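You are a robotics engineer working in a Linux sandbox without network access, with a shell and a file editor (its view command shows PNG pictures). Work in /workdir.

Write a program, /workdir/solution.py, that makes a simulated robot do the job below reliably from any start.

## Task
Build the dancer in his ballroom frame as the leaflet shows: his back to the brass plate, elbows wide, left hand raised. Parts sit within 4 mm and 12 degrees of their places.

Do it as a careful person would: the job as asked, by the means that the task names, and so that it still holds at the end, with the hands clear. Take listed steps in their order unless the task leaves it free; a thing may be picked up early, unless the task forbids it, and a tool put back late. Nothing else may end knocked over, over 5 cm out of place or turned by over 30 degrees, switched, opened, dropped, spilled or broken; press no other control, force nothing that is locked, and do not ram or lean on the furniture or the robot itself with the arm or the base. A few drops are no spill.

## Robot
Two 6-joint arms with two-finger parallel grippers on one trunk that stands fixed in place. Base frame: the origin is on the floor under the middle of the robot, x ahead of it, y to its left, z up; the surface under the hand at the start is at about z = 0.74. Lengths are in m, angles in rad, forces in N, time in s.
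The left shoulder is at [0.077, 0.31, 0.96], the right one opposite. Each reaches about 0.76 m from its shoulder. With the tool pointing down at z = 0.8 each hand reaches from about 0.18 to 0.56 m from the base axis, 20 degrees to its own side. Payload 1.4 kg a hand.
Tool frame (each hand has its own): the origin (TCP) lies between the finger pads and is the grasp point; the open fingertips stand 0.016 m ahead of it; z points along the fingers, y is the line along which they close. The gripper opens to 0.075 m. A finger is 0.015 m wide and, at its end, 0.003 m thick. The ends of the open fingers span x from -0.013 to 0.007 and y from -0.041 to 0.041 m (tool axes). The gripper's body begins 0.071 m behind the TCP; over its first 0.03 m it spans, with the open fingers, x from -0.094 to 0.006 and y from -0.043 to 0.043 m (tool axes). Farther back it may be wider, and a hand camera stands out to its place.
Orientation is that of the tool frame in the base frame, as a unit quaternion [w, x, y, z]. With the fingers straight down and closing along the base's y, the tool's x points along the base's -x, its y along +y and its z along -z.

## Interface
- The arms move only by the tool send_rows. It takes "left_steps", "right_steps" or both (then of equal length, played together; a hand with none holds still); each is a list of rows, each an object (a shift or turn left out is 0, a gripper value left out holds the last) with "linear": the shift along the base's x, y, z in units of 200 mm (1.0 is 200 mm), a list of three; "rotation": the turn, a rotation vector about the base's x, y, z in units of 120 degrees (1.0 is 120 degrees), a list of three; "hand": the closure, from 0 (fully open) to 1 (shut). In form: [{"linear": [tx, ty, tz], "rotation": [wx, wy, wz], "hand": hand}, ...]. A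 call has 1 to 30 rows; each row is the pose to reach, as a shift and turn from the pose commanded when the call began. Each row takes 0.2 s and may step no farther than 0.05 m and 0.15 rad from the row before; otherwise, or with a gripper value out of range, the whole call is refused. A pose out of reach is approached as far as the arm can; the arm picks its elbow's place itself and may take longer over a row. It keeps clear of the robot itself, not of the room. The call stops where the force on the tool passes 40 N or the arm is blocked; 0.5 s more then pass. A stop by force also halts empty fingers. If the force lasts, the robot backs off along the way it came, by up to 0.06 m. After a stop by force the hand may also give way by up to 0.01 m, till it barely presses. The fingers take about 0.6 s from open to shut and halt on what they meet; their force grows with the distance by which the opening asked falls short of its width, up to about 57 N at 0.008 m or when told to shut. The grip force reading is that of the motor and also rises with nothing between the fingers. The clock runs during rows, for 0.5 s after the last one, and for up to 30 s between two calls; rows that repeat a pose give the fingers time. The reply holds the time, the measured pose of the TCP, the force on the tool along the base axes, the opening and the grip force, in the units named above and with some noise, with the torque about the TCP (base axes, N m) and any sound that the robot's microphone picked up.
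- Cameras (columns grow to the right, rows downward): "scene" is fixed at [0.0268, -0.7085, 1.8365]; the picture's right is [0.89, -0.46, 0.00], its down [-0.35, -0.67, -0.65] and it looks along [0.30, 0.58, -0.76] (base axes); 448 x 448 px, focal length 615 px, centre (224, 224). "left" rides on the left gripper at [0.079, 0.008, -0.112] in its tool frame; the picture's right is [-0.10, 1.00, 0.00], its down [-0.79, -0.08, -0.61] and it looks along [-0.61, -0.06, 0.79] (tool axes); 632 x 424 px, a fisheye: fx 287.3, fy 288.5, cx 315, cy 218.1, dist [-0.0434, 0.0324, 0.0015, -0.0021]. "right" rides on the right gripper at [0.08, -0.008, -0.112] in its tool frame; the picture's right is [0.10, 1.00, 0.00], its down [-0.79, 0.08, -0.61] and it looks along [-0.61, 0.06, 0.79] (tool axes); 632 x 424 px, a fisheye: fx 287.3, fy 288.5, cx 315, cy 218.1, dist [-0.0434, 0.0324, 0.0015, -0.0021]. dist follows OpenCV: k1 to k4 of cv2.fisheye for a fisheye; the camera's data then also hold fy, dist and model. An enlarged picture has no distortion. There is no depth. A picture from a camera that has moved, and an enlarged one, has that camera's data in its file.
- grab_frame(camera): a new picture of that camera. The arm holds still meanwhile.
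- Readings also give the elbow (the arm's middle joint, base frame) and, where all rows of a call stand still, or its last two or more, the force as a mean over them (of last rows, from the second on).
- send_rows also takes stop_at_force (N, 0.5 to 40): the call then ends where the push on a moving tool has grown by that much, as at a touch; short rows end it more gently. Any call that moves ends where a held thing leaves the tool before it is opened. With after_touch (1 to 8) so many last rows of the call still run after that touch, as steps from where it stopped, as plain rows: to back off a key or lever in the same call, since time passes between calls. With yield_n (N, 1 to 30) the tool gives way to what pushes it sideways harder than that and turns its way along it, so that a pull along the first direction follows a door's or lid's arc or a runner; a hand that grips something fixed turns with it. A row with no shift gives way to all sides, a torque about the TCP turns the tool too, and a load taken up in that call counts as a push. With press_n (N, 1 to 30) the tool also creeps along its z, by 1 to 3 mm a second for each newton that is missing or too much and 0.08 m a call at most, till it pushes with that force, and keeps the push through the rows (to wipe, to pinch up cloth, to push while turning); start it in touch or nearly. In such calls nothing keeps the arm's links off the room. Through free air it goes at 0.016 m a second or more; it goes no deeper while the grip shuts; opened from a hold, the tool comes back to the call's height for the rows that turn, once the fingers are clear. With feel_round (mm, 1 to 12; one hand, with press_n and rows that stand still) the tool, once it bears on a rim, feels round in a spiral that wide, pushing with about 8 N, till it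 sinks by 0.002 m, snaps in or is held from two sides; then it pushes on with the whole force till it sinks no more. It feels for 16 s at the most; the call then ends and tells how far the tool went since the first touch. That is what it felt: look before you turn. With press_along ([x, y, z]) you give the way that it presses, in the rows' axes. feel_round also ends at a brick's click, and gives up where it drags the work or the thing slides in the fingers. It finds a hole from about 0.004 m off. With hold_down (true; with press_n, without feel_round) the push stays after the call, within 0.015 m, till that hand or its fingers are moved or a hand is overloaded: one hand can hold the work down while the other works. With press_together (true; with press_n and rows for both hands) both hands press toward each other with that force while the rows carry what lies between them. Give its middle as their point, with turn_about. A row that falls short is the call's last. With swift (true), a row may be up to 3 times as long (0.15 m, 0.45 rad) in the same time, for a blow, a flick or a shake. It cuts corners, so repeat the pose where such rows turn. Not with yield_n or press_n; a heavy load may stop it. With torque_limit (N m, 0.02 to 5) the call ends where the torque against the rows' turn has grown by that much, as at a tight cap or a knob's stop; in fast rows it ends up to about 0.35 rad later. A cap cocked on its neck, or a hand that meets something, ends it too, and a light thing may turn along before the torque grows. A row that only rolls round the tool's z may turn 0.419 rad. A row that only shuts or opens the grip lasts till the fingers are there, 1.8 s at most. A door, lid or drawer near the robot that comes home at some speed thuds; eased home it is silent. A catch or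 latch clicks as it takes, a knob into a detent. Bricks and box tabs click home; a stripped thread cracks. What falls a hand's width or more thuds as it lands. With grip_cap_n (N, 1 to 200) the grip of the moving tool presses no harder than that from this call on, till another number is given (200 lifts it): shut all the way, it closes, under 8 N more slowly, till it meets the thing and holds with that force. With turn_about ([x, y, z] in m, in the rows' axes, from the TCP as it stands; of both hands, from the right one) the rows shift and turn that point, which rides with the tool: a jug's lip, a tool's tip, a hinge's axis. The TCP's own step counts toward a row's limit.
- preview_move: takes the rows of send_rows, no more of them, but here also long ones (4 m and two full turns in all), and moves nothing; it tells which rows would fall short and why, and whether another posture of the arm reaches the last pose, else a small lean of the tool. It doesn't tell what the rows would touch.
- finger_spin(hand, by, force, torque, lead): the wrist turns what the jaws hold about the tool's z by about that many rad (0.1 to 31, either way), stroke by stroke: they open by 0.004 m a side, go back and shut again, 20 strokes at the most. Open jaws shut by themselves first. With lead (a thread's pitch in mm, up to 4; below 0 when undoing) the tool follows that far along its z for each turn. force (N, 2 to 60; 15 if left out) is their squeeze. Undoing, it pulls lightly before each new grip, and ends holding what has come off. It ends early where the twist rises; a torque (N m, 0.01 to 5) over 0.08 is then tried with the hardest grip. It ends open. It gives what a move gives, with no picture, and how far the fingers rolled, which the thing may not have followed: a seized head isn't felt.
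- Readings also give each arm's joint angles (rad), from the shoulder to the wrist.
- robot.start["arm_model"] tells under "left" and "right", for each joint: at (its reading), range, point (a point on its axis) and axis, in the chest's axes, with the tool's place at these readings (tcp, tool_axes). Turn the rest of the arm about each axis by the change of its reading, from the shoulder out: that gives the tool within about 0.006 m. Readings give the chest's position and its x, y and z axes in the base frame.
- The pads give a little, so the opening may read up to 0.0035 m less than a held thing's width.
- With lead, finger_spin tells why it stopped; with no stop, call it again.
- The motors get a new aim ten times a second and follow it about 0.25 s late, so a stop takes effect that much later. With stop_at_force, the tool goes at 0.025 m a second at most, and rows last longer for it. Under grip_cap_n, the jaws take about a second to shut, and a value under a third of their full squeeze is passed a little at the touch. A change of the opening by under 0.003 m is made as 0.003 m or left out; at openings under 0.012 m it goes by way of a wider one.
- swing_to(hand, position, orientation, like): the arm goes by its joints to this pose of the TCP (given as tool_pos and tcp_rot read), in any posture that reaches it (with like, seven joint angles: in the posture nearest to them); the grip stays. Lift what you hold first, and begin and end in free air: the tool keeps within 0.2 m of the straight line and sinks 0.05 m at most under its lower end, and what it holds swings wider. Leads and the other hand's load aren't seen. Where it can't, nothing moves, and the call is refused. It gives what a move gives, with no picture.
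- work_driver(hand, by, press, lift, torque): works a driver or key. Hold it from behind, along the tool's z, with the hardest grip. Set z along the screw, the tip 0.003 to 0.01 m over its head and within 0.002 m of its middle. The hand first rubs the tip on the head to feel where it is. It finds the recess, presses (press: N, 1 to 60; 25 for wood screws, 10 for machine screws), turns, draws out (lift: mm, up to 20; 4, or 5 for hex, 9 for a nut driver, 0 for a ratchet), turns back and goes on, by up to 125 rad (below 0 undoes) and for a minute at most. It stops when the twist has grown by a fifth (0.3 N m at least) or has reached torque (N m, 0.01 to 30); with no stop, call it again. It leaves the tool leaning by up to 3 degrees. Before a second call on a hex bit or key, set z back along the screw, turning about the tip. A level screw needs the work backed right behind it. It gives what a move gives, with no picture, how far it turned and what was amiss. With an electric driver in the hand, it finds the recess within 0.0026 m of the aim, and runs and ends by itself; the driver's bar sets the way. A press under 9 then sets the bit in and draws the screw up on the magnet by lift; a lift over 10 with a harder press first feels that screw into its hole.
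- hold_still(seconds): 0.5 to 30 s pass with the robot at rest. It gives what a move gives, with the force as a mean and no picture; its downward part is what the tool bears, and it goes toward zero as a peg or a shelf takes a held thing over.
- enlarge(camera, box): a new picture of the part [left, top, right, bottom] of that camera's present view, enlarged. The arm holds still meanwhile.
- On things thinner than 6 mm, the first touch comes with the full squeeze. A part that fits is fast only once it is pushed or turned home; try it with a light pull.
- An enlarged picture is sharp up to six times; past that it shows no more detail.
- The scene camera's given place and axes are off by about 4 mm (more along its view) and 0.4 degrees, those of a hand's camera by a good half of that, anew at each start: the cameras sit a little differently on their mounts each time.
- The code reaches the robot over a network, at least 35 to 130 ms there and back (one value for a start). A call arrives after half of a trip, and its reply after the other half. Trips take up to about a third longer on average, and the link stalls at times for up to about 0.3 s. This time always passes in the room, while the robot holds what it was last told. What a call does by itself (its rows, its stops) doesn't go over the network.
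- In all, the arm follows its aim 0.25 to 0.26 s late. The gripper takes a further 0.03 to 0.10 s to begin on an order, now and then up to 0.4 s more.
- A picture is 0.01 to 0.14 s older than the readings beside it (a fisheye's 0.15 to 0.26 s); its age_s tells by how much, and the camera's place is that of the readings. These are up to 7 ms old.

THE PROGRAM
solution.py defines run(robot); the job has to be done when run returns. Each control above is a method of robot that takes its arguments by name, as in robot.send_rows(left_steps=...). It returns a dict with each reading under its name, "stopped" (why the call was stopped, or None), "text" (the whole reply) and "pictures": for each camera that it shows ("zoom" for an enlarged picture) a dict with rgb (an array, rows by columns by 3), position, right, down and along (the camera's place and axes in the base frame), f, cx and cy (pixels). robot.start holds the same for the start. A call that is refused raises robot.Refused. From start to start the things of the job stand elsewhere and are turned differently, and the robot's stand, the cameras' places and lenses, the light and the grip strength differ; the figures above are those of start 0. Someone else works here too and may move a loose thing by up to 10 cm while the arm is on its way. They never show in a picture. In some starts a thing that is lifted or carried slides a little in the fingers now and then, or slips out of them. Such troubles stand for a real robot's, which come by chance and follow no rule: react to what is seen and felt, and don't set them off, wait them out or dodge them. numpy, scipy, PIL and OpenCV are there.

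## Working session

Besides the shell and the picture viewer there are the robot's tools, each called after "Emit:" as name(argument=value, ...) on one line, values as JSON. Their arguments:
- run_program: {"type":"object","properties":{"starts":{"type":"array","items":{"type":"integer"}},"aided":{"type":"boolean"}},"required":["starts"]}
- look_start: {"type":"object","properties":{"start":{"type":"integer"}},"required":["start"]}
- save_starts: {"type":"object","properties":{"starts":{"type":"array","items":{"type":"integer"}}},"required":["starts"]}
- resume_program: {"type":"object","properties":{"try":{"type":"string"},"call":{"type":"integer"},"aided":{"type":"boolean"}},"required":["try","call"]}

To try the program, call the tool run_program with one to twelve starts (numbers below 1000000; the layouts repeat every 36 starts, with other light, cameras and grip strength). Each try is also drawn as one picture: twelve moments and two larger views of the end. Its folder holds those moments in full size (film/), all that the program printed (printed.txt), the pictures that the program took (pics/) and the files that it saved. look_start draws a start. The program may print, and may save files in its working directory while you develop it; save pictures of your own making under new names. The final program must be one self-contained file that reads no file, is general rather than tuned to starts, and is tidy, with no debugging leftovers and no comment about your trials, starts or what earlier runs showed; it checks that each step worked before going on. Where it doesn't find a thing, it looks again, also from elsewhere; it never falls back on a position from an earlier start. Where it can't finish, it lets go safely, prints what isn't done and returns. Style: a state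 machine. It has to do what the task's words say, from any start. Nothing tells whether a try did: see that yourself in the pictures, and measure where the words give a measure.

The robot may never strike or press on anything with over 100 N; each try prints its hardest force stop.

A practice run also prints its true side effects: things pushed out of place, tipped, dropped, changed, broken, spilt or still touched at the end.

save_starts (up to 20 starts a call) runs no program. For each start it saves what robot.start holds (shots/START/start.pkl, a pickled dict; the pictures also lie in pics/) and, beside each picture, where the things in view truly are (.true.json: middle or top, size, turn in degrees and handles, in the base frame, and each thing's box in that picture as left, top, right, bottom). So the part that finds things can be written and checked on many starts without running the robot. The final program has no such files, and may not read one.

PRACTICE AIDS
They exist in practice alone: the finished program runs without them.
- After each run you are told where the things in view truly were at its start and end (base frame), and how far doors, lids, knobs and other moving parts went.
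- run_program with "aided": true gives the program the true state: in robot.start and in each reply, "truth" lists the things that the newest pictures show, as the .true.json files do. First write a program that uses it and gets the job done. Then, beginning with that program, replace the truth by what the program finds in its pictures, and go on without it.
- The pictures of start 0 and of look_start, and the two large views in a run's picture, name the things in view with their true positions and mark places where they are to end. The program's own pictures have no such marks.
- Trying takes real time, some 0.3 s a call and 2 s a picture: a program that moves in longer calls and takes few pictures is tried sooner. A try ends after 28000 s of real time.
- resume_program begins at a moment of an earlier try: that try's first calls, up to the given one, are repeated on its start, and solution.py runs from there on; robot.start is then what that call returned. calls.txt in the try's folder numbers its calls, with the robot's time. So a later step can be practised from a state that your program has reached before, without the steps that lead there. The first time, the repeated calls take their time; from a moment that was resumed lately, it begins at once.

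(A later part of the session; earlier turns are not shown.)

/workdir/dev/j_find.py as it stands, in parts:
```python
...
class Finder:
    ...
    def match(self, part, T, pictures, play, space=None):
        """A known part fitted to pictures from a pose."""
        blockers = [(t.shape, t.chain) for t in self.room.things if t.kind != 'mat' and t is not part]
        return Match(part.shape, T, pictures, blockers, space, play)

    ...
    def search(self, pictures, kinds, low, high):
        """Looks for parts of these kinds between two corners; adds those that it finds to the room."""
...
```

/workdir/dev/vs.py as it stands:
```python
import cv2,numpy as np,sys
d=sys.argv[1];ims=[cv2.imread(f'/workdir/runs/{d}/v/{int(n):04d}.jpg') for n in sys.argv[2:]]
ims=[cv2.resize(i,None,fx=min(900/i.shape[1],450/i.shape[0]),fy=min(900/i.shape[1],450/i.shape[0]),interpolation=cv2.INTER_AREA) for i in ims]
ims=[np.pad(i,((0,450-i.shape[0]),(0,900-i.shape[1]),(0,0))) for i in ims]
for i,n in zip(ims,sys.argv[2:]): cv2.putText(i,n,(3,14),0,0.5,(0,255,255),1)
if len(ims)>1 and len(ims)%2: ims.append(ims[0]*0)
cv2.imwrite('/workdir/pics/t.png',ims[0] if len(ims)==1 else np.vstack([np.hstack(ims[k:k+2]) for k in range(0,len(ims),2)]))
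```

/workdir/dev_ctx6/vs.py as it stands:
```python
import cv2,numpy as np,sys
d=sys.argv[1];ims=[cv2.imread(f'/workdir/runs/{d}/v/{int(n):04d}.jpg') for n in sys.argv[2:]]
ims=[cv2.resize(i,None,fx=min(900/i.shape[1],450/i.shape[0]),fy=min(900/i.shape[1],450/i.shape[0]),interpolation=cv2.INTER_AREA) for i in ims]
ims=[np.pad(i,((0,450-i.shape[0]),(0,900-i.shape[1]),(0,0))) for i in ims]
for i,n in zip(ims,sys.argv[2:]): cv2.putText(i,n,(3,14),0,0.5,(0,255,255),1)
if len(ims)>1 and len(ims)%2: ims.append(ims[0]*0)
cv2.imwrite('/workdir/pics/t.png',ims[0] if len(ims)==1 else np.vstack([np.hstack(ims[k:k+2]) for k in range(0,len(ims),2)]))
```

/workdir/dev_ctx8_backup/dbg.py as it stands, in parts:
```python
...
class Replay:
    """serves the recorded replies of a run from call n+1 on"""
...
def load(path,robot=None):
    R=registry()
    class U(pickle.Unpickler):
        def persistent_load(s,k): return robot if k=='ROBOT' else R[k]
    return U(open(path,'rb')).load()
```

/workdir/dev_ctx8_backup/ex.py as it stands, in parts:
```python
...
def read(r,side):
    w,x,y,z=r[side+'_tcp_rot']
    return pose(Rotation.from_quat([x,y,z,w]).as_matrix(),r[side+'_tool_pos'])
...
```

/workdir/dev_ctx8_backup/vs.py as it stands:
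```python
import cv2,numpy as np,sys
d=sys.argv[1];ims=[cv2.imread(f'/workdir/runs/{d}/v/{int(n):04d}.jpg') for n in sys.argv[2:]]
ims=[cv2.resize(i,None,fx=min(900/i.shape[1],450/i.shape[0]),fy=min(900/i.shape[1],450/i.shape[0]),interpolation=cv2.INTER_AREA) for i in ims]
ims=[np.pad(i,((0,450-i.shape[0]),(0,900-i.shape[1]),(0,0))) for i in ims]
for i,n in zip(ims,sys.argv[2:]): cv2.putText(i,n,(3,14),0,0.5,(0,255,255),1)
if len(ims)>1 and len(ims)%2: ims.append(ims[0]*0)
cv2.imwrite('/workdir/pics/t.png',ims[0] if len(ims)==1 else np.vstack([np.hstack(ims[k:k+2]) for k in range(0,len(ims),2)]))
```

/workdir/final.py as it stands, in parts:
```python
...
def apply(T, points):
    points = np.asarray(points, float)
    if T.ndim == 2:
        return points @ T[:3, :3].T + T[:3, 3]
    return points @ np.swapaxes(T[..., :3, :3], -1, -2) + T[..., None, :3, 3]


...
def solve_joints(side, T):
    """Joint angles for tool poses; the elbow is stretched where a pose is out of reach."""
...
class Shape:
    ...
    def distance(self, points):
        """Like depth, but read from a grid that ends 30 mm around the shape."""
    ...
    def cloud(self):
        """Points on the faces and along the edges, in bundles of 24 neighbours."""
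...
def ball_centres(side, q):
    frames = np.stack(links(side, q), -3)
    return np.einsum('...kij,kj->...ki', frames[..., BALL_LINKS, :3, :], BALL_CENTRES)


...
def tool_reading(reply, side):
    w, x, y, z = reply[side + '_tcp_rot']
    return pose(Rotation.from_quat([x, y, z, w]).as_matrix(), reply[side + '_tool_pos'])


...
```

View /workdir/pics/t.png

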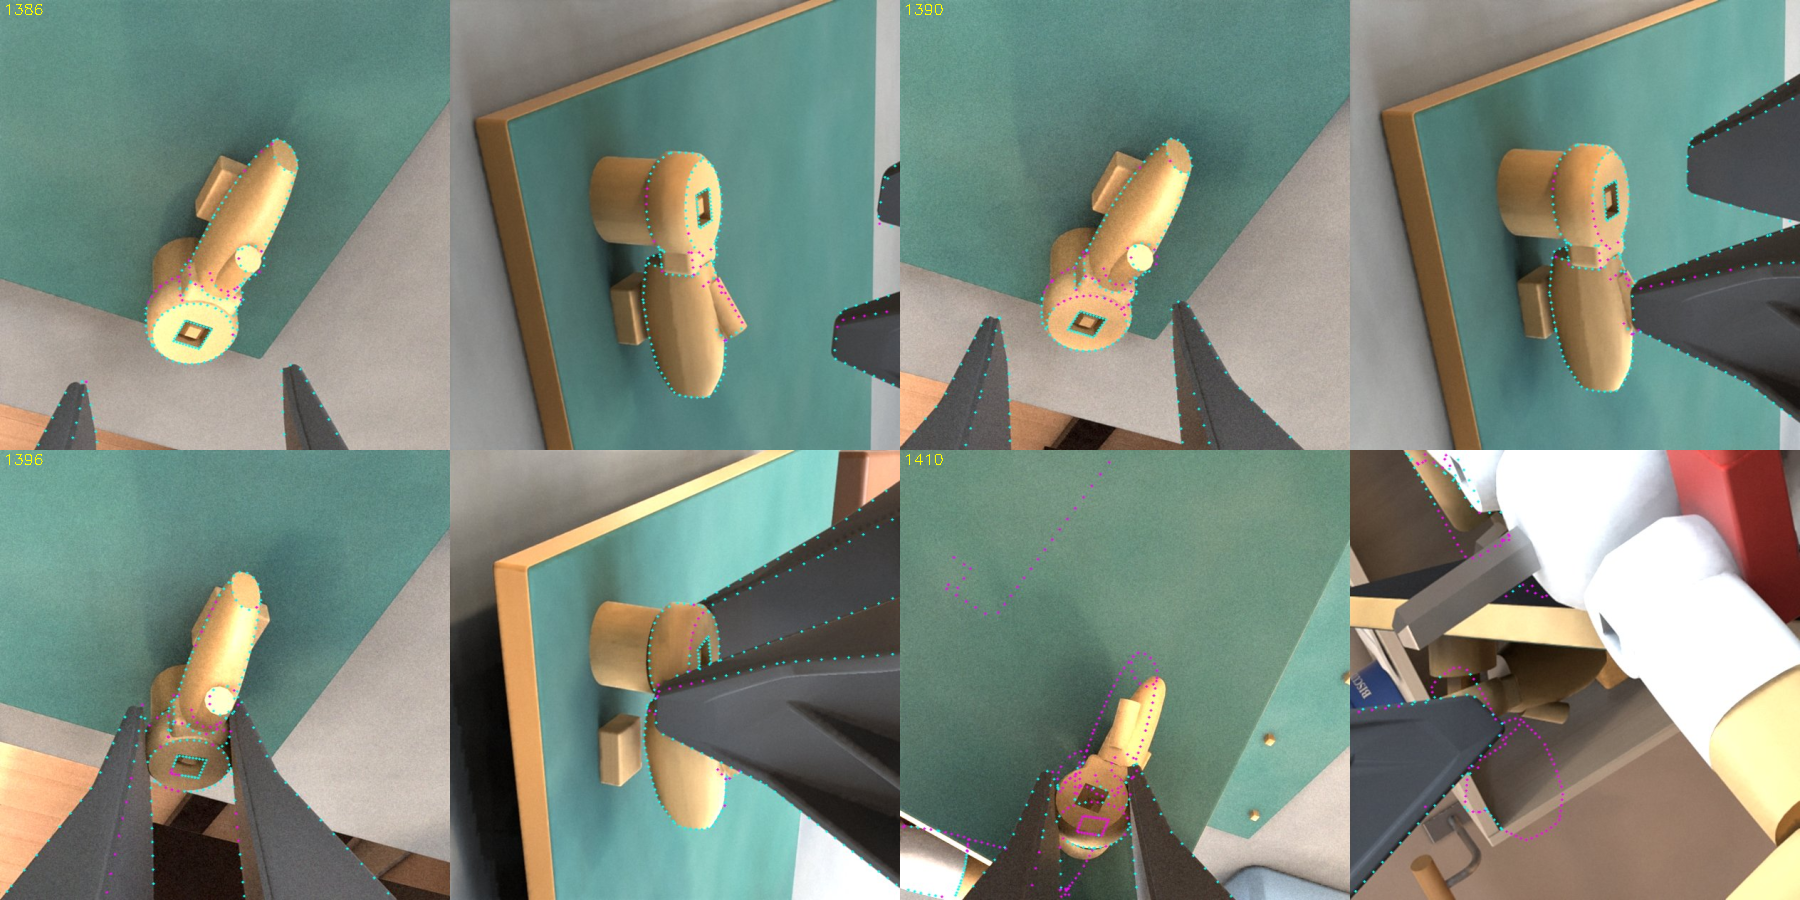

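```bash
cd /workdir/dev; cat > /tmp/r.py <<'EOF'
import pickle,re,glob,sys,numpy as np
np.set_printoptions(precision=1,suppress=True,linewidth=200)
# lift residuals: for each TAKE from the table: last call before GAUGE
rows=[]
for d in sorted(glob.glob('/workdir/runs/033_start*')):
    rep={}
    with open(d+'/replies.pkl','rb') as f:
        while f.peek(1):
            k,name,r=pickle.load(f);rep[k]=name,r
    L=open(d+'/log.txt').read().split('\n');prev=None
    st=[(int(m[1]),m[2],m[3]) for l in L if (m:=re.match(r'\[(\d+) t=.*?\] (\w+) ?(.*)',l))]
    for a,b in zip(st,st[1:]):
        if a[1]=='APPROACH': side='left' if re.search(r' left (seat|air|table)',a[2]) else 'right'
        if a[1]=='TAKE' and b[1] in('GAUGE','RECOVER'):
            r1,r0=rep[b[0]][1],rep[b[0]-1][1]
            if side+'_tool_pos' not in r0 or side+'_tool_pos' not in r1: continue
            dz=(np.array(r1[side+'_tool_pos'])-r0[side+'_tool_pos'])*1000
            if abs(dz[2])>3: rows.append((dz[2],d[-6:],b[0],a[2],dz,np.array(r1[side+'_ft_force'])-r0[side+'_ft_force']))
rows.sort(key=lambda r:r[0])
for r in rows[:14]+rows[-4:]: print(*r[1:])
print(len(rows),np.percentile([r[0] for r in rows],[5,25,50,75,95]))
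EOF
python /tmp/r.py; cd ..; grep -B3 -A1 "fingers missed" runs/033_start[01234]/log.txt | grep -v RECOVER | cut -c1-200
```

```text
start5 784 chest  [-4.1  4.8 13. ] [-0.7  0.3  0. ]
start4 934 chest  [-4.6  1.2 15.2] [-1.   1.7 -0.2]
start7 872 chest  [-4.6 -2.8 15.9] [ 1.3  1.  -2.1]
start0 1646 level forearm  [ 0.3  0.8 16.5] [ 2.  -1.9 -2. ]
start3 702 chest  [-2.8  1.5 16.9] [ 2.7 -3.  -1.1]
start0 1828 level hand  [-0.2 -0.2 17. ] [ 1.1 -0.3 -1.4]
start0 1543 raised forearm  [ 0.1 -0.7 17. ] [-0.7 -0.7  0.2]
start0 1097 chest  [-3.  -2.  17.4] [-1.8  0.  -1.5]
start0 1717 raised hand  [ 0.   0.3 17.7] [2.  2.5 0.3]
start0 1170 left scapula  [ 0.1 -0.1 17.8] [ 4.6  0.3 -3.6]
start0 1406 left upper arm  [-1.5 -0.4 17.8] [ 0.3  0.4 -4.3]
start2 780 chest  [-1.4  2.9 18.9] [-4.8  2.1 -0.3]
start1 843 chest  [-1.9 -1.4 19. ] [ 3.7  1.9 -0.9]
start5 613 pelvis  [-1.7  0.  20.1] [ 1.5 -0.5 -0.2]
start0 919 upper waist ring  [ 9.9 17.2 47.7] [-1.7  2.  -0.3]
start0 997 upper waist ring  [ 8.6 12.9 52.8] [-3.2  8.9 -0.9]
start0 889 upper waist ring  [-4.9 12.1 54.2] [ 1.1 -0.8  0.7]
start6 245 left shoe  [ -8.6  14.6 118.9] [ -2.3   1.  -12.3]
166 [17.7 22.4 23.4 24.2 27. ]
runs/033_start0/log.txt-   !! 885 send_rows None ["left hand out of reach, approached as far as the arm can: row 2 (row 2: the arm would meet the robot's body; short by 0.013 m and 0.035 rad)"]
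runs/033_start0/log.txt-   !! 886 send_rows None ["left hand out of reach, approached as far as the arm can: row 2 (row 2: the arm would meet the robot's body; short by 0.006 m and 0.017 rad)"]
runs/033_start0/log.txt-   width 49.1 0.0 miss [  4.2  -2.7 -14.3  54.7   0.2   8.9]
runs/033_start0/log.txt:upper waist ring: the fingers missed the part
--
runs/033_start0/log.txt-   examine 2 waist ring 0.86/119 0.86/120 2 best 0.86 moved [ 0.1  0.5  0.3 -7.4 -2.2  4.4]
runs/033_start0/log.txt-[904 t=1528 real=3074 cpu=253 mem=454] TAKE upper waist ring 
runs/033_start0/log.txt-   width 48.7 0.0 miss [  1.   -4.4 -11.8  38.4   0.6   8.4]
runs/033_start0/log.txt:upper waist ring: the fingers missed the part
--
runs/033_start0/log.txt-[982 t=1690 real=3280 cpu=270 mem=454] TAKE upper waist ring 
runs/033_start0/log.txt-   !! 994 send_rows None ["left hand out of reach, approached as far as the arm can: row 8 (row 8: the arm would meet the robot's body; short by 0.017 m and 0.035 rad)"]
runs/033_start0/log.txt-   width 49.0 0.0 miss [  0.2  -7.8 -16.3  38.6   0.7   6. ]
runs/033_start0/log.txt:upper waist ring: the fingers missed the part
--
runs/033_start1/log.txt-   examine 2 waist ring 0.85/114 0.85/113 2 best 0.85 moved [ -0.6  -0.6   0.1  -0.3 -14.1 -12.6]
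runs/033_start1/log.txt-[618 t=1130 real=2401 cpu=187 mem=426] TAKE lower waist ring 
runs/033_start1/log.txt-   width 33.1 0.0 miss [ 0.3  1.1  0.1  0.4 -2.9  4.4]
runs/033_start1/log.txt:lower waist ring: the fingers missed the part
--
runs/033_start3/log.txt-   examine 2 left scapula 0.81/124 0.80/124 2 best 0.81 moved [ 0.2  0.   0.1  3.3  1.4 -3.1]
runs/033_start3/log.txt-[790 t=1439 real=3054 cpu=235 mem=432] TAKE left scapula 
runs/033_start3/log.txt-   width 34.7 7.6 miss [ -0.5   5.2  -2.6 -17.2   6.9  10.5]
runs/033_start3/log.txt:left scapula: the fingers missed the part
--
runs/033_start3/log.txt-   examine 2 upper arm 0.78/173 0.78/174 0.19/-99 0.68/127 0.17/-113 5 best 0.78 moved [-0.1 -0.4 -0.7 -1.5 10.8  1.6]
runs/033_start3/log.txt-[1349 t=2410 real=4677 cpu=394 mem=439] TAKE right upper arm 
runs/033_start3/log.txt-   width 31.1 20.2 miss [ 0.3  1.8 -0.2 -4.5  8.   7. ]
runs/033_start3/log.txt:right upper arm: the fingers missed the part
--
runs/033_start4/log.txt-   examine 2 shoe 0.83/73 0.84/74 0.42/14 0.46/26 0.60/46 5 best 0.83 moved [-1.4 -1.  -0.5 -0.3 14.3 -0.8]
runs/033_start4/log.txt-[160 t=191 real=584 cpu=87 mem=430] TAKE left shoe 
runs/033_start4/log.txt-   width 16.8 0.0 miss [-2.9  0.9 -1.7  0.9 -0.7 -0.1]
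runs/033_start4/log.txt:left shoe: the fingers missed the part
--
runs/033_start4/log.txt-   examine 2 shoe 0.93/85 0.93/87 0.55/37 0.48/31 0.67/52 5 best 0.93 moved [ 0.4  1.2 -0.4 -6.9  6.8  9.9]
runs/033_start4/log.txt-[291 t=432 real=992 cpu=141 mem=430] TAKE right shoe 
runs/033_start4/log.txt-   width 48.8 0.0 miss [-4.3 -1.1 -2.8  6.  -2.8 -0.5]
runs/033_start4/log.txt:right shoe: the fingers missed the part
```

```bash
cd /workdir/dev; sed -n 105,150p d_parts.py; sed -n 1,84p f_space.py; grep -n "def slack" -A8 a_geom.py; grep -n "^BASE\|^LINK\|^LIMIT\|^JOINT" a_geom.py
```

```text
                block(PAPER, (2, 190), (-211.7, 211.7), (0, 2), seen=False))


# ---------------------------------------------------------------- the robot (mm; the hand in tool axes)

def finger(side, tip):
    """One finger, measured from its pad."""
    sections = [(tip, -5.4, 6.4, -0.3, 2.4), (-12.6, -28, 6.6, 0.5, 6.8), (-38, -51.4, 6.4, 2.3, 17.6),
                (-51, -66, 6.5, 3, 22.8), (-63, -92, 7, 4.2, 23.2)]
    return Shape(*hollowed([[(back, side * inner, z), (front, side * inner, z), (front, side * outer, z),
                             (back, side * outer, z)] for z, back, front, inner, outer in sections], BLACK))


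FINGERS = {side: finger(side, 13.4) for side in (1, -1)}
SOLID_FINGERS = {side: finger(side, 15) for side in (1, -1)}
PALM = Shape(block(BLACK, (-94, 6), (-44, 44), (-90, -63)), lathe(BLACK, [(-195, 30), (-90, 30)], (-44, 0), count=12),
             block(BLACK, (-94, -66), (-17, 17), (-114, -90)),
             block(BLACK, (-20, 76), (-11, 11), (-132, -116)), block(BLACK, (72, 104), (-21, 21), (-138, -104)))
RAILS = Shape(block(BLACK, (-94, 7), (-62, 62), (-92, -62)))
HAND_ROOM = Shape(block(BLACK, (-60, 10), (-55, 55), (-63, 20)))
WIDEST, EMPTY = 75 * MM, 0.7 * MM    # the fingers' openings
BEAM = Shape(block(BLACK, (-80, 163), (-434, 434), (794, 860)), block(BLACK, (-75, -10), (-30, 30), (860, 1400)))
# Balls that cover an arm: link, centre in the link's axes, radius.
BALLS = [(0, (0, 0, -60), 50), (1, (0, 0, 0), 55), (1, (0, 0, 65), 45), (1, (0, 0, 130), 45), (1, (0, 0, 195), 48),
         (2, (0, 0, 0), 55), (2, (20, 0, 50), 50), (2, (80, 0, 60), 45), (2, (135, 0, 60), 42), (2, (190, 0, 60), 42),
         (3, (0, 0, 0), 45), (3, (74, 0, 65), 45), (3, (35, 0, 40), 40)]
from e_belief import *


# ---------------------------------------------------------------- free space

FAR = 25 * MM
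BALL_LINKS = np.array([ball[0] for ball in BALLS])
BALL_CENTRES = np.array([[*np.multiply(ball[1], MM), 1] for ball in BALLS])
BALL_RADII = np.array([ball[2] for ball in BALLS]) * MM
BALL_SHAPES = [Shape(lathe(BLACK, [(-r, r * 0.4), (-r * 0.5, r * 0.9), (r * 0.5, r * 0.9), (r, r * 0.4)], count=8))
               for r in BALL_RADII / MM]


def ball_centres(side, q):
    frames = np.stack(links(side, q), -3)
    return np.einsum('...kij,kj->...ki', frames[..., BALL_LINKS, :3, :], BALL_CENTRES)


def jaw(side, opening):
    """The pose of a finger in its tool's axes."""
    return pose(position=np.multiply.outer(side * np.asarray(opening) / 2, EY))


def hand_outline(tool, opening):
    """The shapes of a hand, with their poses."""
    return [(FINGERS[side], tool @ jaw(side, opening)) for side in (1, -1)] + [(PALM, tool)]


def beside(points, T, half):
    """How far points lie beside a level rectangle (negative over it)."""
    return (np.abs((points[..., :2] - T[:2, 3]) @ T[:2, :2]) - half).max(-1)


class Space:
    """The table top and a set of obstacles (shape and pose), and how far a hand keeps from them."""

    def __init__(self, obstacles, mats=None, plinth=None, balls=None):
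        self.mats, self.plinth, self.balls = mats, plinth, balls
        self.bundles = np.concatenate([apply(T, shape.cloud()) for shape, T in obstacles]).astype(np.float32)
        self.centres = (self.bundles.min(1) + self.bundles.max(1)) / 2
        self.radii = np.linalg.norm(self.bundles - self.centres[:, None], axis=-1).max(1)
        self.tree = None

    def off_mats(self, points):
        return np.minimum(*[beside(points, T, MAT_HALF) for T in self.mats])

    def ground(self, points, border=2 * MM):
        """The height of the table, mat or plinth under points."""
        on_plinth = self.plinth is not None and beside(points, self.plinth, PLINTH_HALF) < -3 * MM
        return TABLE_HEIGHT + np.maximum(MAT_HEIGHT * (self.off_mats(points) < border), PLINTH_HEIGHT * on_plinth)

    def above(self, shape, poses):
        """How high a shape keeps above the ground."""
        points = apply(poses, shape.hull)
        return (points[..., 2] - self.ground(points)).min(-1)

    def apart(self, shape, poses, limit=FAR):
        """The distance between a shape, in each of its poses, and the obstacles."""
        out = np.full(len(poses), limit)
        for first in range(0, len(poses), 100):
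            back = inverse(poses[first:first + 100]).astype(np.float32)
            outside = (np.abs(apply(back, self.centres) - shape.middle) - shape.half).max(-1)
            which, bundle = np.nonzero(outside < self.radii + limit)
            if len(which):
                local = self.bundles[bundle] @ back[which, :3, :3].transpose(0, 2, 1) + back[which, None, :3, 3]
                np.minimum.at(out, first + which, shape.distance(local).min(1))
        return out

    def clear(self, shape, poses, limit=FAR):
        apart = self.apart(shape, poses, limit)
        return apart if self.mats is None else np.minimum(apart, self.above(shape, poses))

    def hand_clear(self, tools, opening, limit=FAR):
        """The clearance of a hand. Its body has to keep farther off than its fingers, which may come close to the table."""
        jaws = [(SOLID_FINGERS[side], tools @ jaw(side, opening)) for side in (1, -1)]
        out = np.full(len(tools), limit)
        if self.mats is not None:
            out = np.min([out, self.above(PALM, tools) - 4 * MM] + [2.5 * self.above(*finger) + 0.5 * MM for finger in jaws], 0)
        for shape, poses, margin in [(*finger, 0) for finger in jaws] + [(PALM, tools, 4 * MM)]:
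            k = out > -5 * MM
            out[k] = np.minimum(out[k], self.apart(shape, poses[k], limit + margin) - margin)
        return out

    def arm_clear(self, side, tools, others=None):
155:def slack(q):
156-    """How far (rad) joint angles keep from the joints' limits and from a stretched elbow."""
157-    stretch = (q[..., 2] + np.arctan2(0.245, 0.06) - 0.3) / 2
158-    return np.minimum(np.minimum(q - JOINT_LOW, JOINT_HIGH - q).min(-1), stretch)
159-
160-
161-def jacobian(side, q, point):
162-    """Motion (shift, then turn) of a point that rides on the hand, for each joint."""
163-    frames = links(side, q)
112:BASE = {'left': np.array([0.06, 0.3, 0.96]), 'right': np.array([0.06, -0.3, 0.96])}
113:JOINT_AXES = (2, 1, 1, 1, 2, 0)
114:JOINT_OFFSETS = np.array([[0, 0, 0], [0.02, 0, 0], [0, 0, 0.264], [0.245, 0, 0.06], [0.074, 0, 0], [0, 0, 0]])
116:JOINT_LOW = np.array([-2.2, -1.536, -1.536, -1.536, -1.536, -2.059])
117:JOINT_HIGH = np.array([2.2, 2.059, 1.483, 1.536, 1.536, 2.059])
```

```bash
cd /workdir; grep -h "!!" runs/0{29,30,32,33}_start*/log.txt | grep -o "(row [0-9]*: [^;]*;" | sed 's/row [0-9]*//' | sort | uniq -c; grep -c "out of reach" runs/0{29,30,32,33}_start*/log.txt | grep -v ":0"; sed -n '/APPROACH chest/,/RECOVER/p' runs/033_start0/log.txt | head -8 | cut -c1-250
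```

```text
     38 (: the arm would meet the robot's body;
runs/030_start12/log.txt:6
runs/033_start0/log.txt:14
runs/033_start1/log.txt:9
runs/033_start3/log.txt:9
[1069 t=1866 real=3540 cpu=282 mem=454] APPROACH chest right seat c0.3 w41 rel2
   anchor right 0.64 0.63 [0. 0.]
chest: the left arm stopped short: None
[1077 t=1891 real=3561 cpu=283 mem=454] RECOVER chest 
[1080 t=1904 real=3573 cpu=284 mem=454] APPROACH chest right seat c0.3 w41 rel2
   anchor left 0.54 0.54 [ 6.6 -2.4]
   examine 2 chest 0.68/132 0.68/134 0.59/88 3 best 0.68 moved [-0.7  0.5 -1.1 -0.7  2.9 -4.3]
[1090 t=1923 real=3595 cpu=287 mem=454] TAKE chest 
```

```bash
cd /workdir/dev; cat > /tmp/r.py <<'EOF'
import sys;sys.path.insert(0,'/workdir/dev')
from l_job import *
import dbg
np.set_printoptions(precision=2,suppress=True,linewidth=200)
for run in ('033_start0','033_start1','033_start3','030_start12'):
    try: rp=dbg.Replay(run)
    except Exception as e: print(run,e);continue
    for n,(name,r) in rp.replies.items():
        if 'meet the robot' in r.get('text','') or (run=='033_start0' and n in(1076,1077)):
            side='left' if 'left hand out' in r['text'] or n in(1076,1077) else 'right'
            T=tool_reading(r,side);q=solve_joints(side,T);b=ball_centres(side,q)
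            d=BEAM.distance(b)-BALL_RADII
            pd=BEAM.distance(apply(T,PALM.cloud().reshape(-1,3)));pp=apply(T,PALM.cloud().reshape(-1,3))[pd.argmin()]
            print(run[-6:],n,side[0],T[:3,3],'q',q,'ball',d[3:].argmin()+3,'%.0f'%(d[3:].min()*1000),'palm %.0f'%(pd.min()*1000),pp)
rp=dbg.Replay('033_start0');print(rp.replies[1077][1]['text'][:900])
EOF
python /tmp/r.py; sed -n 1075,1080p ../runs/033_start0/calls.txt
```

```text
start0 866 l [ 0.27 -0.17  0.82] q [-1.25  0.97 -0.52  0.92  0.1   0.99] ball 4 80 palm 13 [ 0.17 -0.21  0.88]
start0 867 l [ 0.27 -0.16  0.82] q [-1.25  0.97 -0.51  0.91  0.1   0.99] ball 4 80 palm 13 [ 0.18 -0.19  0.88]
start0 868 l [ 0.27 -0.16  0.81] q [-1.25  1.   -0.53  0.92  0.1   0.99] ball 11 76 palm 9 [ 0.17 -0.21  0.87]
start0 869 l [ 0.27 -0.16  0.81] q [-1.25  1.01 -0.55  0.94  0.09  1.  ] ball 11 76 palm 9 [ 0.17 -0.21  0.87]
start0 875 l [ 0.27 -0.16  0.79] q [-1.24  1.05 -0.54  0.89  0.09  0.99] ball 11 55 palm 9 [ 0.17 -0.2   0.87]
start0 876 l [ 0.27 -0.16  0.79] q [-1.24  1.05 -0.54  0.9   0.09  0.99] ball 11 55 palm 9 [ 0.17 -0.2   0.87]
start0 877 l [ 0.27 -0.16  0.79] q [-1.24  1.05 -0.54  0.9   0.09  0.99] ball 11 55 palm 9 [ 0.17 -0.2   0.86]
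start0 878 l [ 0.27 -0.16  0.79] q [-1.24  1.04 -0.54  0.9   0.09  0.99] ball 11 55 palm 9 [ 0.17 -0.2   0.87]
start0 882 l [ 0.27 -0.16  0.79] q [-1.24  1.05 -0.55  0.91  0.09  0.99] ball 11 55 palm 9 [ 0.17 -0.2   0.86]
start0 883 l [ 0.27 -0.16  0.79] q [-1.24  1.04 -0.54  0.91  0.09  0.99] ball 11 55 palm 9 [ 0.17 -0.2   0.86]
start0 884 l [ 0.27 -0.16  0.79] q [-1.24  1.04 -0.54  0.91  0.09  0.99] ball 11 55 palm 9 [ 0.17 -0.2   0.86]
start0 885 l [ 0.27 -0.16  0.79] q [-1.24  1.05 -0.55  0.91  0.09  0.99] ball 11 65 palm 9 [ 0.17 -0.2   0.87]
start0 886 l [ 0.27 -0.16  0.79] q [-1.24  1.06 -0.57  0.92  0.07  1.  ] ball 11 55 palm 9 [ 0.17 -0.2   0.86]
start0 994 l [ 0.26 -0.15  0.78] q [-1.16  1.   -0.46  0.97 -0.26  1.4 ] ball 11 55 palm 13 [ 0.18 -0.15  0.88]
start0 1076 l [0.29 0.28 1.03] q [ 0.73 -0.81  1.18  0.22 -1.1  -1.09] ball 5 103 palm 132 [0.26 0.4  1.  ]
start0 1077 l [ 0.43 -0.01  0.92] q [-0.95  0.4   0.44 -0.29  0.78  0.19] ball 5 114 palm 31 [0.29 0.04 0.88]
start1 642 r [ 0.21 -0.14  0.8 ] q [ 0.53 -0.05  1.16  0.17  0.62 -0.98] ball 11 76 palm 9 [ 0.18 -0.16  0.86]
start1 643 r [ 0.21 -0.14  0.8 ] q [ 0.53 -0.06  1.17  0.18  0.62 -1.  ] ball 11 76 palm 9 [ 0.18 -0.17  0.86]
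start1 644 r [ 0.21 -0.14  0.8 ] q [ 0.53 -0.06  1.17  0.18  0.62 -1.  ] ball 11 76 palm 9 [ 0.18 -0.17  0.86]
start1 645 r [ 0.21 -0.14  0.8 ] q [ 0.53 -0.06  1.17  0.18  0.62 -1.  ] ball 11 76 palm 9 [ 0.18 -0.17  0.86]
start1 649 r [ 0.21 -0.14  0.8 ] q [ 0.53 -0.06  1.17  0.18  0.62 -1.  ] ball 11 76 palm 9 [ 0.18 -0.17  0.86]
start1 650 r [ 0.21 -0.14  0.8 ] q [ 0.53 -0.06  1.17  0.18  0.62 -1.  ] ball 11 76 palm 9 [ 0.18 -0.17  0.86]
start1 651 r [ 0.21 -0.14  0.8 ] q [ 0.53 -0.06  1.17  0.18  0.62 -1.  ] ball 11 76 palm 9 [ 0.18 -0.17  0.86]
start1 652 r [ 0.21 -0.14  0.8 ] q [ 0.53 -0.06  1.17  0.18  0.62 -1.  ] ball 11 76 palm 9 [ 0.18 -0.17  0.86]
start1 653 r [ 0.21 -0.14  0.8 ] q [ 0.53 -0.06  1.17  0.18  0.62 -1.  ] ball 11 76 palm 9 [ 0.18 -0.17  0.86]
start3 765 l [0.24 0.27 0.78] q [-0.08  0.06  1.06  0.58 -0.33  1.97] ball 11 44 palm 13 [0.18 0.24 0.87]
start3 766 l [0.24 0.27 0.78] q [-0.08  0.06  1.06  0.58 -0.33  1.97] ball 11 44 palm 13 [0.18 0.24 0.87]
start3 767 l [0.24 0.27 0.78] q [-0.08  0.06  1.06  0.58 -0.33  1.97] ball 11 44 palm 13 [0.18 0.23 0.88]
start3 768 l [0.24 0.27 0.78] q [-0.08  0.06  1.06  0.58 -0.33  1.97] ball 11 44 palm 13 [0.18 0.23 0.88]
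start3 772 l [0.24 0.27 0.78] q [-0.08  0.06  1.06  0.58 -0.33  1.97] ball 11 44 palm 13 [0.18 0.23 0.88]
start3 773 l [0.24 0.27 0.78] q [-0.08  0.06  1.06  0.58 -0.33  1.97] ball 11 44 palm 13 [0.18 0.23 0.88]
start3 774 l [0.24 0.27 0.78] q [-0.08  0.06  1.06  0.58 -0.33  1.96] ball 11 44 palm 13 [0.18 0.23 0.88]
start3 775 l [0.24 0.27 0.78] q [-0.08  0.06  1.06  0.58 -0.33  1.96] ball 11 44 palm 13 [0.18 0.23 0.88]
start3 776 l [0.24 0.27 0.79] q [-0.08  0.04  1.07  0.59 -0.32  1.97] ball 11 44 palm 13 [0.18 0.25 0.88]
tart12 824 l [ 0.26 -0.2   0.8 ] q [-1.21  0.9  -0.28  0.44  0.16 -0.34] ball 4 80 palm -12 [ 0.15 -0.11  0.84]
tart12 833 l [ 0.27 -0.21  0.81] q [-1.21  0.89 -0.28  0.4   0.17 -0.34] ball 4 80 palm -12 [ 0.15 -0.12  0.84]
tart12 876 l [ 0.26 -0.21  0.81] q [-1.21  0.89 -0.29  0.45  0.17 -0.35] ball 4 80 palm -12 [ 0.15 -0.12  0.84]
tart12 877 l [ 0.26 -0.21  0.81] q [-1.22  0.88 -0.27  0.44  0.18 -0.35] ball 4 80 palm -12 [ 0.15 -0.12  0.85]
tart12 878 l [ 0.26 -0.21  0.81] q [-1.22  0.87 -0.27  0.43  0.2  -0.36] ball 4 80 palm -12 [ 0.16 -0.11  0.84]
tart12 879 l [ 0.26 -0.21  0.82] q [-1.22  0.86 -0.25  0.42  0.2  -0.35] ball 4 80 palm -9 [ 0.15 -0.12  0.85]
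clock: 1891.0
left_tool_pos: [0.4317, -0.0068, 0.9248]
left_tcp_rot: [0.541, 0.28, 0.78, 0.144]
left_ft_force: [0.9, 0.5, 2.9]
left_ft_torque: [-0.01, 0.13, -0.02]
left_opening: 0.0632
left_gripper_force: 0.1
left_joint angles: [0.949, 0.403, 0.0, 2.014, -0.29, 2.354, -0.192]
left_elbow: [0.1321, 0.2001, 1.203]
right_tool_pos: [0.5356, -0.0581, 0.8093]
right_tcp_rot: [0.262, -0.63, 0.673, 0.286]
right_ft_force: [1.1, 0.6, -0.9]
right_ft_torque: [-0.05, 0.05, 0.01]
right_opening: 0.0547
right_gripper_force: 0.0
right_joint angles: [0.311, 0.998, 0.0, 1.114, 0.738, 0.819, -1.08]
right_elbow: [0.2899, -0.226, 1.103]
left joints allow a turn about the tool's z of: [1.745, -2.269]
chest position: [-0.0, 0.0, 0.9602]
chest axes: [[1.0, 0.0, 0.0], [0.0, 1.0, 0.0], [0.0, 0.0, 1.0]]
1075 1882.7 s send_rows
1076 1886.0 s send_rows
1077 1891.0 s send_rows
1078 1895.6 s send_rows
1079 1899.5 s send_rows
1080 1904.0 s send_rows
```

```bash
cd /workdir/dev; sed -n '/APPROACH left shoe/,/CARRY/p' ../runs/033_start4/log.txt | grep -v -E "anchor|hole fac" | cut -c1-170 | head -30;  ls ../runs/033_start4/v | awk '$1>"0150" && $1<"0320"' | tr '\n' ' '; python vs.py 033_start4 165 181 296 313
```

```text
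[148 t=140 real=532 cpu=85 mem=384] APPROACH left shoe left seat c8.2 w17 rel36
   examine 2 shoe 0.83/73 0.84/74 0.42/14 0.46/26 0.60/46 5 best 0.83 moved [-1.4 -1.  -0.5 -0.3 14.3 -0.8]
[160 t=191 real=584 cpu=87 mem=430] TAKE left shoe 
   width 16.8 0.0 miss [-2.9  0.9 -1.7  0.9 -0.7 -0.1]
left shoe: the fingers missed the part
[169 t=210 real=607 cpu=87 mem=430] RECOVER left shoe 
[171 t=219 real=616 cpu=87 mem=430] CHOOSE left shoe 
[171 t=219 real=630 cpu=100 mem=430] APPROACH left shoe left seat c8.3 w23 rel13
   examine 2 shoe 0.13/-36 0.14/-38 0.16/-31 0.15/-32 0.15/-39 0.15/-35 29 best 0.29 moved [  -8.7   10.5   -1.1   76.5  -10.5 -551.2]
left shoe: the part is not where it was
[181 t=248 real=669 cpu=102 mem=430] RECOVER left shoe 
[183 t=259 real=682 cpu=102 mem=430] CHOOSE left shoe 
[183 t=259 real=682 cpu=102 mem=430] SEEK left shoe 
   found shoe attempt 0 share 0.95 [635.  443.8 753.4]
[223 t=293 real=759 cpu=117 mem=430] CHOOSE left shoe 
[223 t=293 real=773 cpu=129 mem=430] APPROACH left shoe left seat c11.6 w51 rel81
   examine 2 shoe 0.91/114 0.91/115 0.39/22 0.36/21 0.66/77 5 best 0.91 moved [  0.4  -0.7   1.3 -12.1   2.   -2.6]
[233 t=331 real=817 cpu=132 mem=430] TAKE left shoe 
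   width 51.1 49.8 miss [0.9 0.8 0.  4.4 6.3 1.3]
[240 t=348 real=838 cpu=132 mem=430] GAUGE left shoe 
   examine 2 shoe 0.92/95 0.92/94 0.51/32 0.40/19 0.72/68 5 best 0.92 moved [ 0.1 -0.   0.3  0.9  8.4  1.3]
[243 t=349 real=843 cpu=133 mem=430] DECIDE left shoe 
[243 t=349 real=845 cpu=134 mem=430] CARRY left shoe left seat c7.4 w51 rel81
0160.jpg 0164.jpg 0233.jpg 0237.jpg 0243.jpg 0252.jpg 0256.jpg 0260.jpg 0266.jpg 0275.jpg 0280.jpg 0291.jpg 0296.jpg [ WARN:0@0.010] global loadsave.cpp:275 findDecoder imread_('/workdir/runs/033_start4/v/0165.jpg'): can't open/read file: check file path/integrity
[ WARN:0@0.010] global loadsave.cpp:275 findDecoder imread_('/workdir/runs/033_start4/v/0181.jpg'): can't open/read file: check file path/integrity
[ WARN:0@0.015] global loadsave.cpp:275 findDecoder imread_('/workdir/runs/033_start4/v/0313.jpg'): can't open/read file: check file path/integrity
Traceback (most recent call last):
  File "/workdir/dev/vs.py", line 3, in <module>
    ims=[cv2.resize(i,None,fx=min(900/i.shape[1],450/i.shape[0]),fy=min(900/i.shape[1],450/i.shape[0]),interpolation=cv2.INTER_AREA) for i in ims]
                                      ^^^^^^^
AttributeError: 'NoneType' object has no attribute 'shape'
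```

```bash
cd /workdir/dev; python vs.py 033_start4 164 296 && cp ../pics/t.png /tmp/t1.png; python vs.py 033_start1 622 618; python - <<'EOF'
import cv2,numpy as np
cv2.imwrite('/workdir/pics/t.png',np.vstack([cv2.imread('/tmp/t1.png'),cv2.imread('/workdir/pics/t.png')]))
EOF
cat > /tmp/r.py <<'EOF'
import re,glob,numpy as np
np.set_printoptions(precision=1,suppress=True,linewidth=200)
R=[]
for f in sorted(glob.glob('/workdir/runs/033_start[0-57]/log.txt')):
    for l in open(f):
        if l.startswith('   width'): R.append([float(x) for x in re.findall(r'-?\d+\.\d*',l)])
R=np.array(R);m=np.linalg.norm(R[:,2:5],axis=1);print(len(R),np.percentile(m,[50,75,90,95]));print(R[m>2.2])
print('narrow',R[(R[:,0]-R[:,1]>2.6)&(m<=2.2)])
EOF
python /tmp/r.py; sed -n '/TAKE lower waist/,/CARRY/p' ../runs/033_start1/log.txt | grep -v -E "anchor|hole fac|!!" | cut -c1-170 | head -12
```

```text
184 [1.2 1.7 2.5 3.4]
[[ 21.   19.4  -0.1   0.9  -2.3   2.9   1.4   0.7]
 [ 20.7  19.3   2.7  -0.3  -0.2   1.1   3.9   2.1]
 [ 33.1  32.   -1.2   0.6  -2.6  -0.2   0.6  -3.7]
 [ 49.1   0.    4.2  -2.7 -14.3  54.7   0.2   8.9]
 [ 48.7   0.    1.   -4.4 -11.8  38.4   0.6   8.4]
 [ 49.    0.    0.2  -7.8 -16.3  38.6   0.7   6. ]
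 [ 18.5  17.3   4.2   0.3   3.5  -5.8  14.7  19.6]
 [ 17.1  15.5   0.7  -0.5   2.9  -9.4   9.6  22.4]
 [ 12.1  12.2   2.6   0.8   5.   -7.8  14.3  22.7]
 [  9.9  10.6   2.4  -0.5   4.2  -9.2   8.6  21.4]
 [  6.    5.    2.2  -0.    1.1   2.1  -5.6  -3.4]
 [ 35.8  35.3  -2.2   0.7  -1.   -2.7  -3.    0.2]
 [ 35.8  35.4   2.5   1.3  -1.   -1.4  -7.9   4.1]
 [ 21.8  20.    1.5   1.4  -1.   -2.9  -6.    0.4]
 [  9.7  10.6  -0.9  -2.5   0.3   3.  -12.4   0.7]
 [  9.1   8.1   2.5  -0.7   0.5   3.2   2.   -3.9]
 [ 20.6  19.4   2.5   1.    0.5   3.5   0.    6.2]
 [ 35.8  35.3   1.5   0.3  -1.7  -0.7   5.    8.3]
 [  3.8   4.2   2.1   0.6   0.6   1.1   4.6   1.5]
 [ 17.1  15.6   0.3  -0.1  -2.3   0.2   3.1  -1.6]
 [  9.6   8.4   1.4   3.    0.9  -4.4   2.5   8.9]
 [ 34.7   7.6  -0.5   5.2  -2.6 -17.2   6.9  10.5]
 [ 16.8   0.   -2.9   0.9  -1.7   0.9  -0.7  -0.1]
 [ 48.8   0.   -4.3  -1.1  -2.8   6.   -2.8  -0.5]
 [ 20.1  18.   -2.3  -0.4  -0.8  -2.6   0.   -2.1]
 [ 35.8  35.1  -1.7   1.2  -1.1   4.1  -2.4  -2.9]
 [ 26.7  25.3   2.3  -0.4  -0.5   1.2   2.6  -0.1]
 [ 19.4  17.6  -2.3   0.2  -1.4  -2.9   4.    0.2]
 [ 30.9  28.3  -2.    0.3  -1.2  -0.6   3.    7. ]]
narrow [[33.1  0.   0.3  1.1  0.1  0.4 -2.9  4.4]
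 [36.4 32.8  1.7 -0.5 -0.6 -2.8 -3.6 -0.4]
 [25.3 20.1  1.1  0.2 -0.3  0.7  4.4  0.5]
 [31.1 20.2  0.3  1.8 -0.2 -4.5  8.   7. ]
 [16.9 12.6  1.2  0.7 -0.  -2.1 12.4 10.2]
 [19.  16.4 -0.1 -0.1  0.1 -0.7  7.9  2.9]
 [36.5 32.7 -0.6 -1.3  0.9  0.4  3.7 -2.9]
 [36.5 32.7 -0.3 -0.1 -0.4  3.4  1.1  2. ]
 [20.9 17.8  0.7 -0.1  0.   6.2 -0.7 -4.5]]
[618 t=1130 real=2401 cpu=187 mem=426] TAKE lower waist ring 
   width 33.1 0.0 miss [ 0.3  1.1  0.1  0.4 -2.9  4.4]
lower waist ring: the fingers missed the part
[626 t=1147 real=2422 cpu=187 mem=426] RECOVER lower waist ring 
[630 t=1162 real=2441 cpu=187 mem=426] CHOOSE lower waist ring 
[630 t=1162 real=2443 cpu=190 mem=426] APPROACH lower waist ring right seat c4.3 w34 rel13
   examine 2 waist ring 0.83/112 0.88/124 2 best 0.88 moved [ -0.   -0.6   2.6 -12.   -2.2  18.8]
[641 t=1184 real=2477 cpu=191 mem=426] TAKE lower waist ring 
lower waist ring: the right arm stopped short: None
[653 t=1193 real=2492 cpu=192 mem=426] RECOVER lower waist ring 
[657 t=1209 real=2509 cpu=192 mem=426] CHOOSE lower waist ring 
[657 t=1209 real=2512 cpu=195 mem=426] APPROACH lower waist ring left seat c4.5 w49 rel2
```

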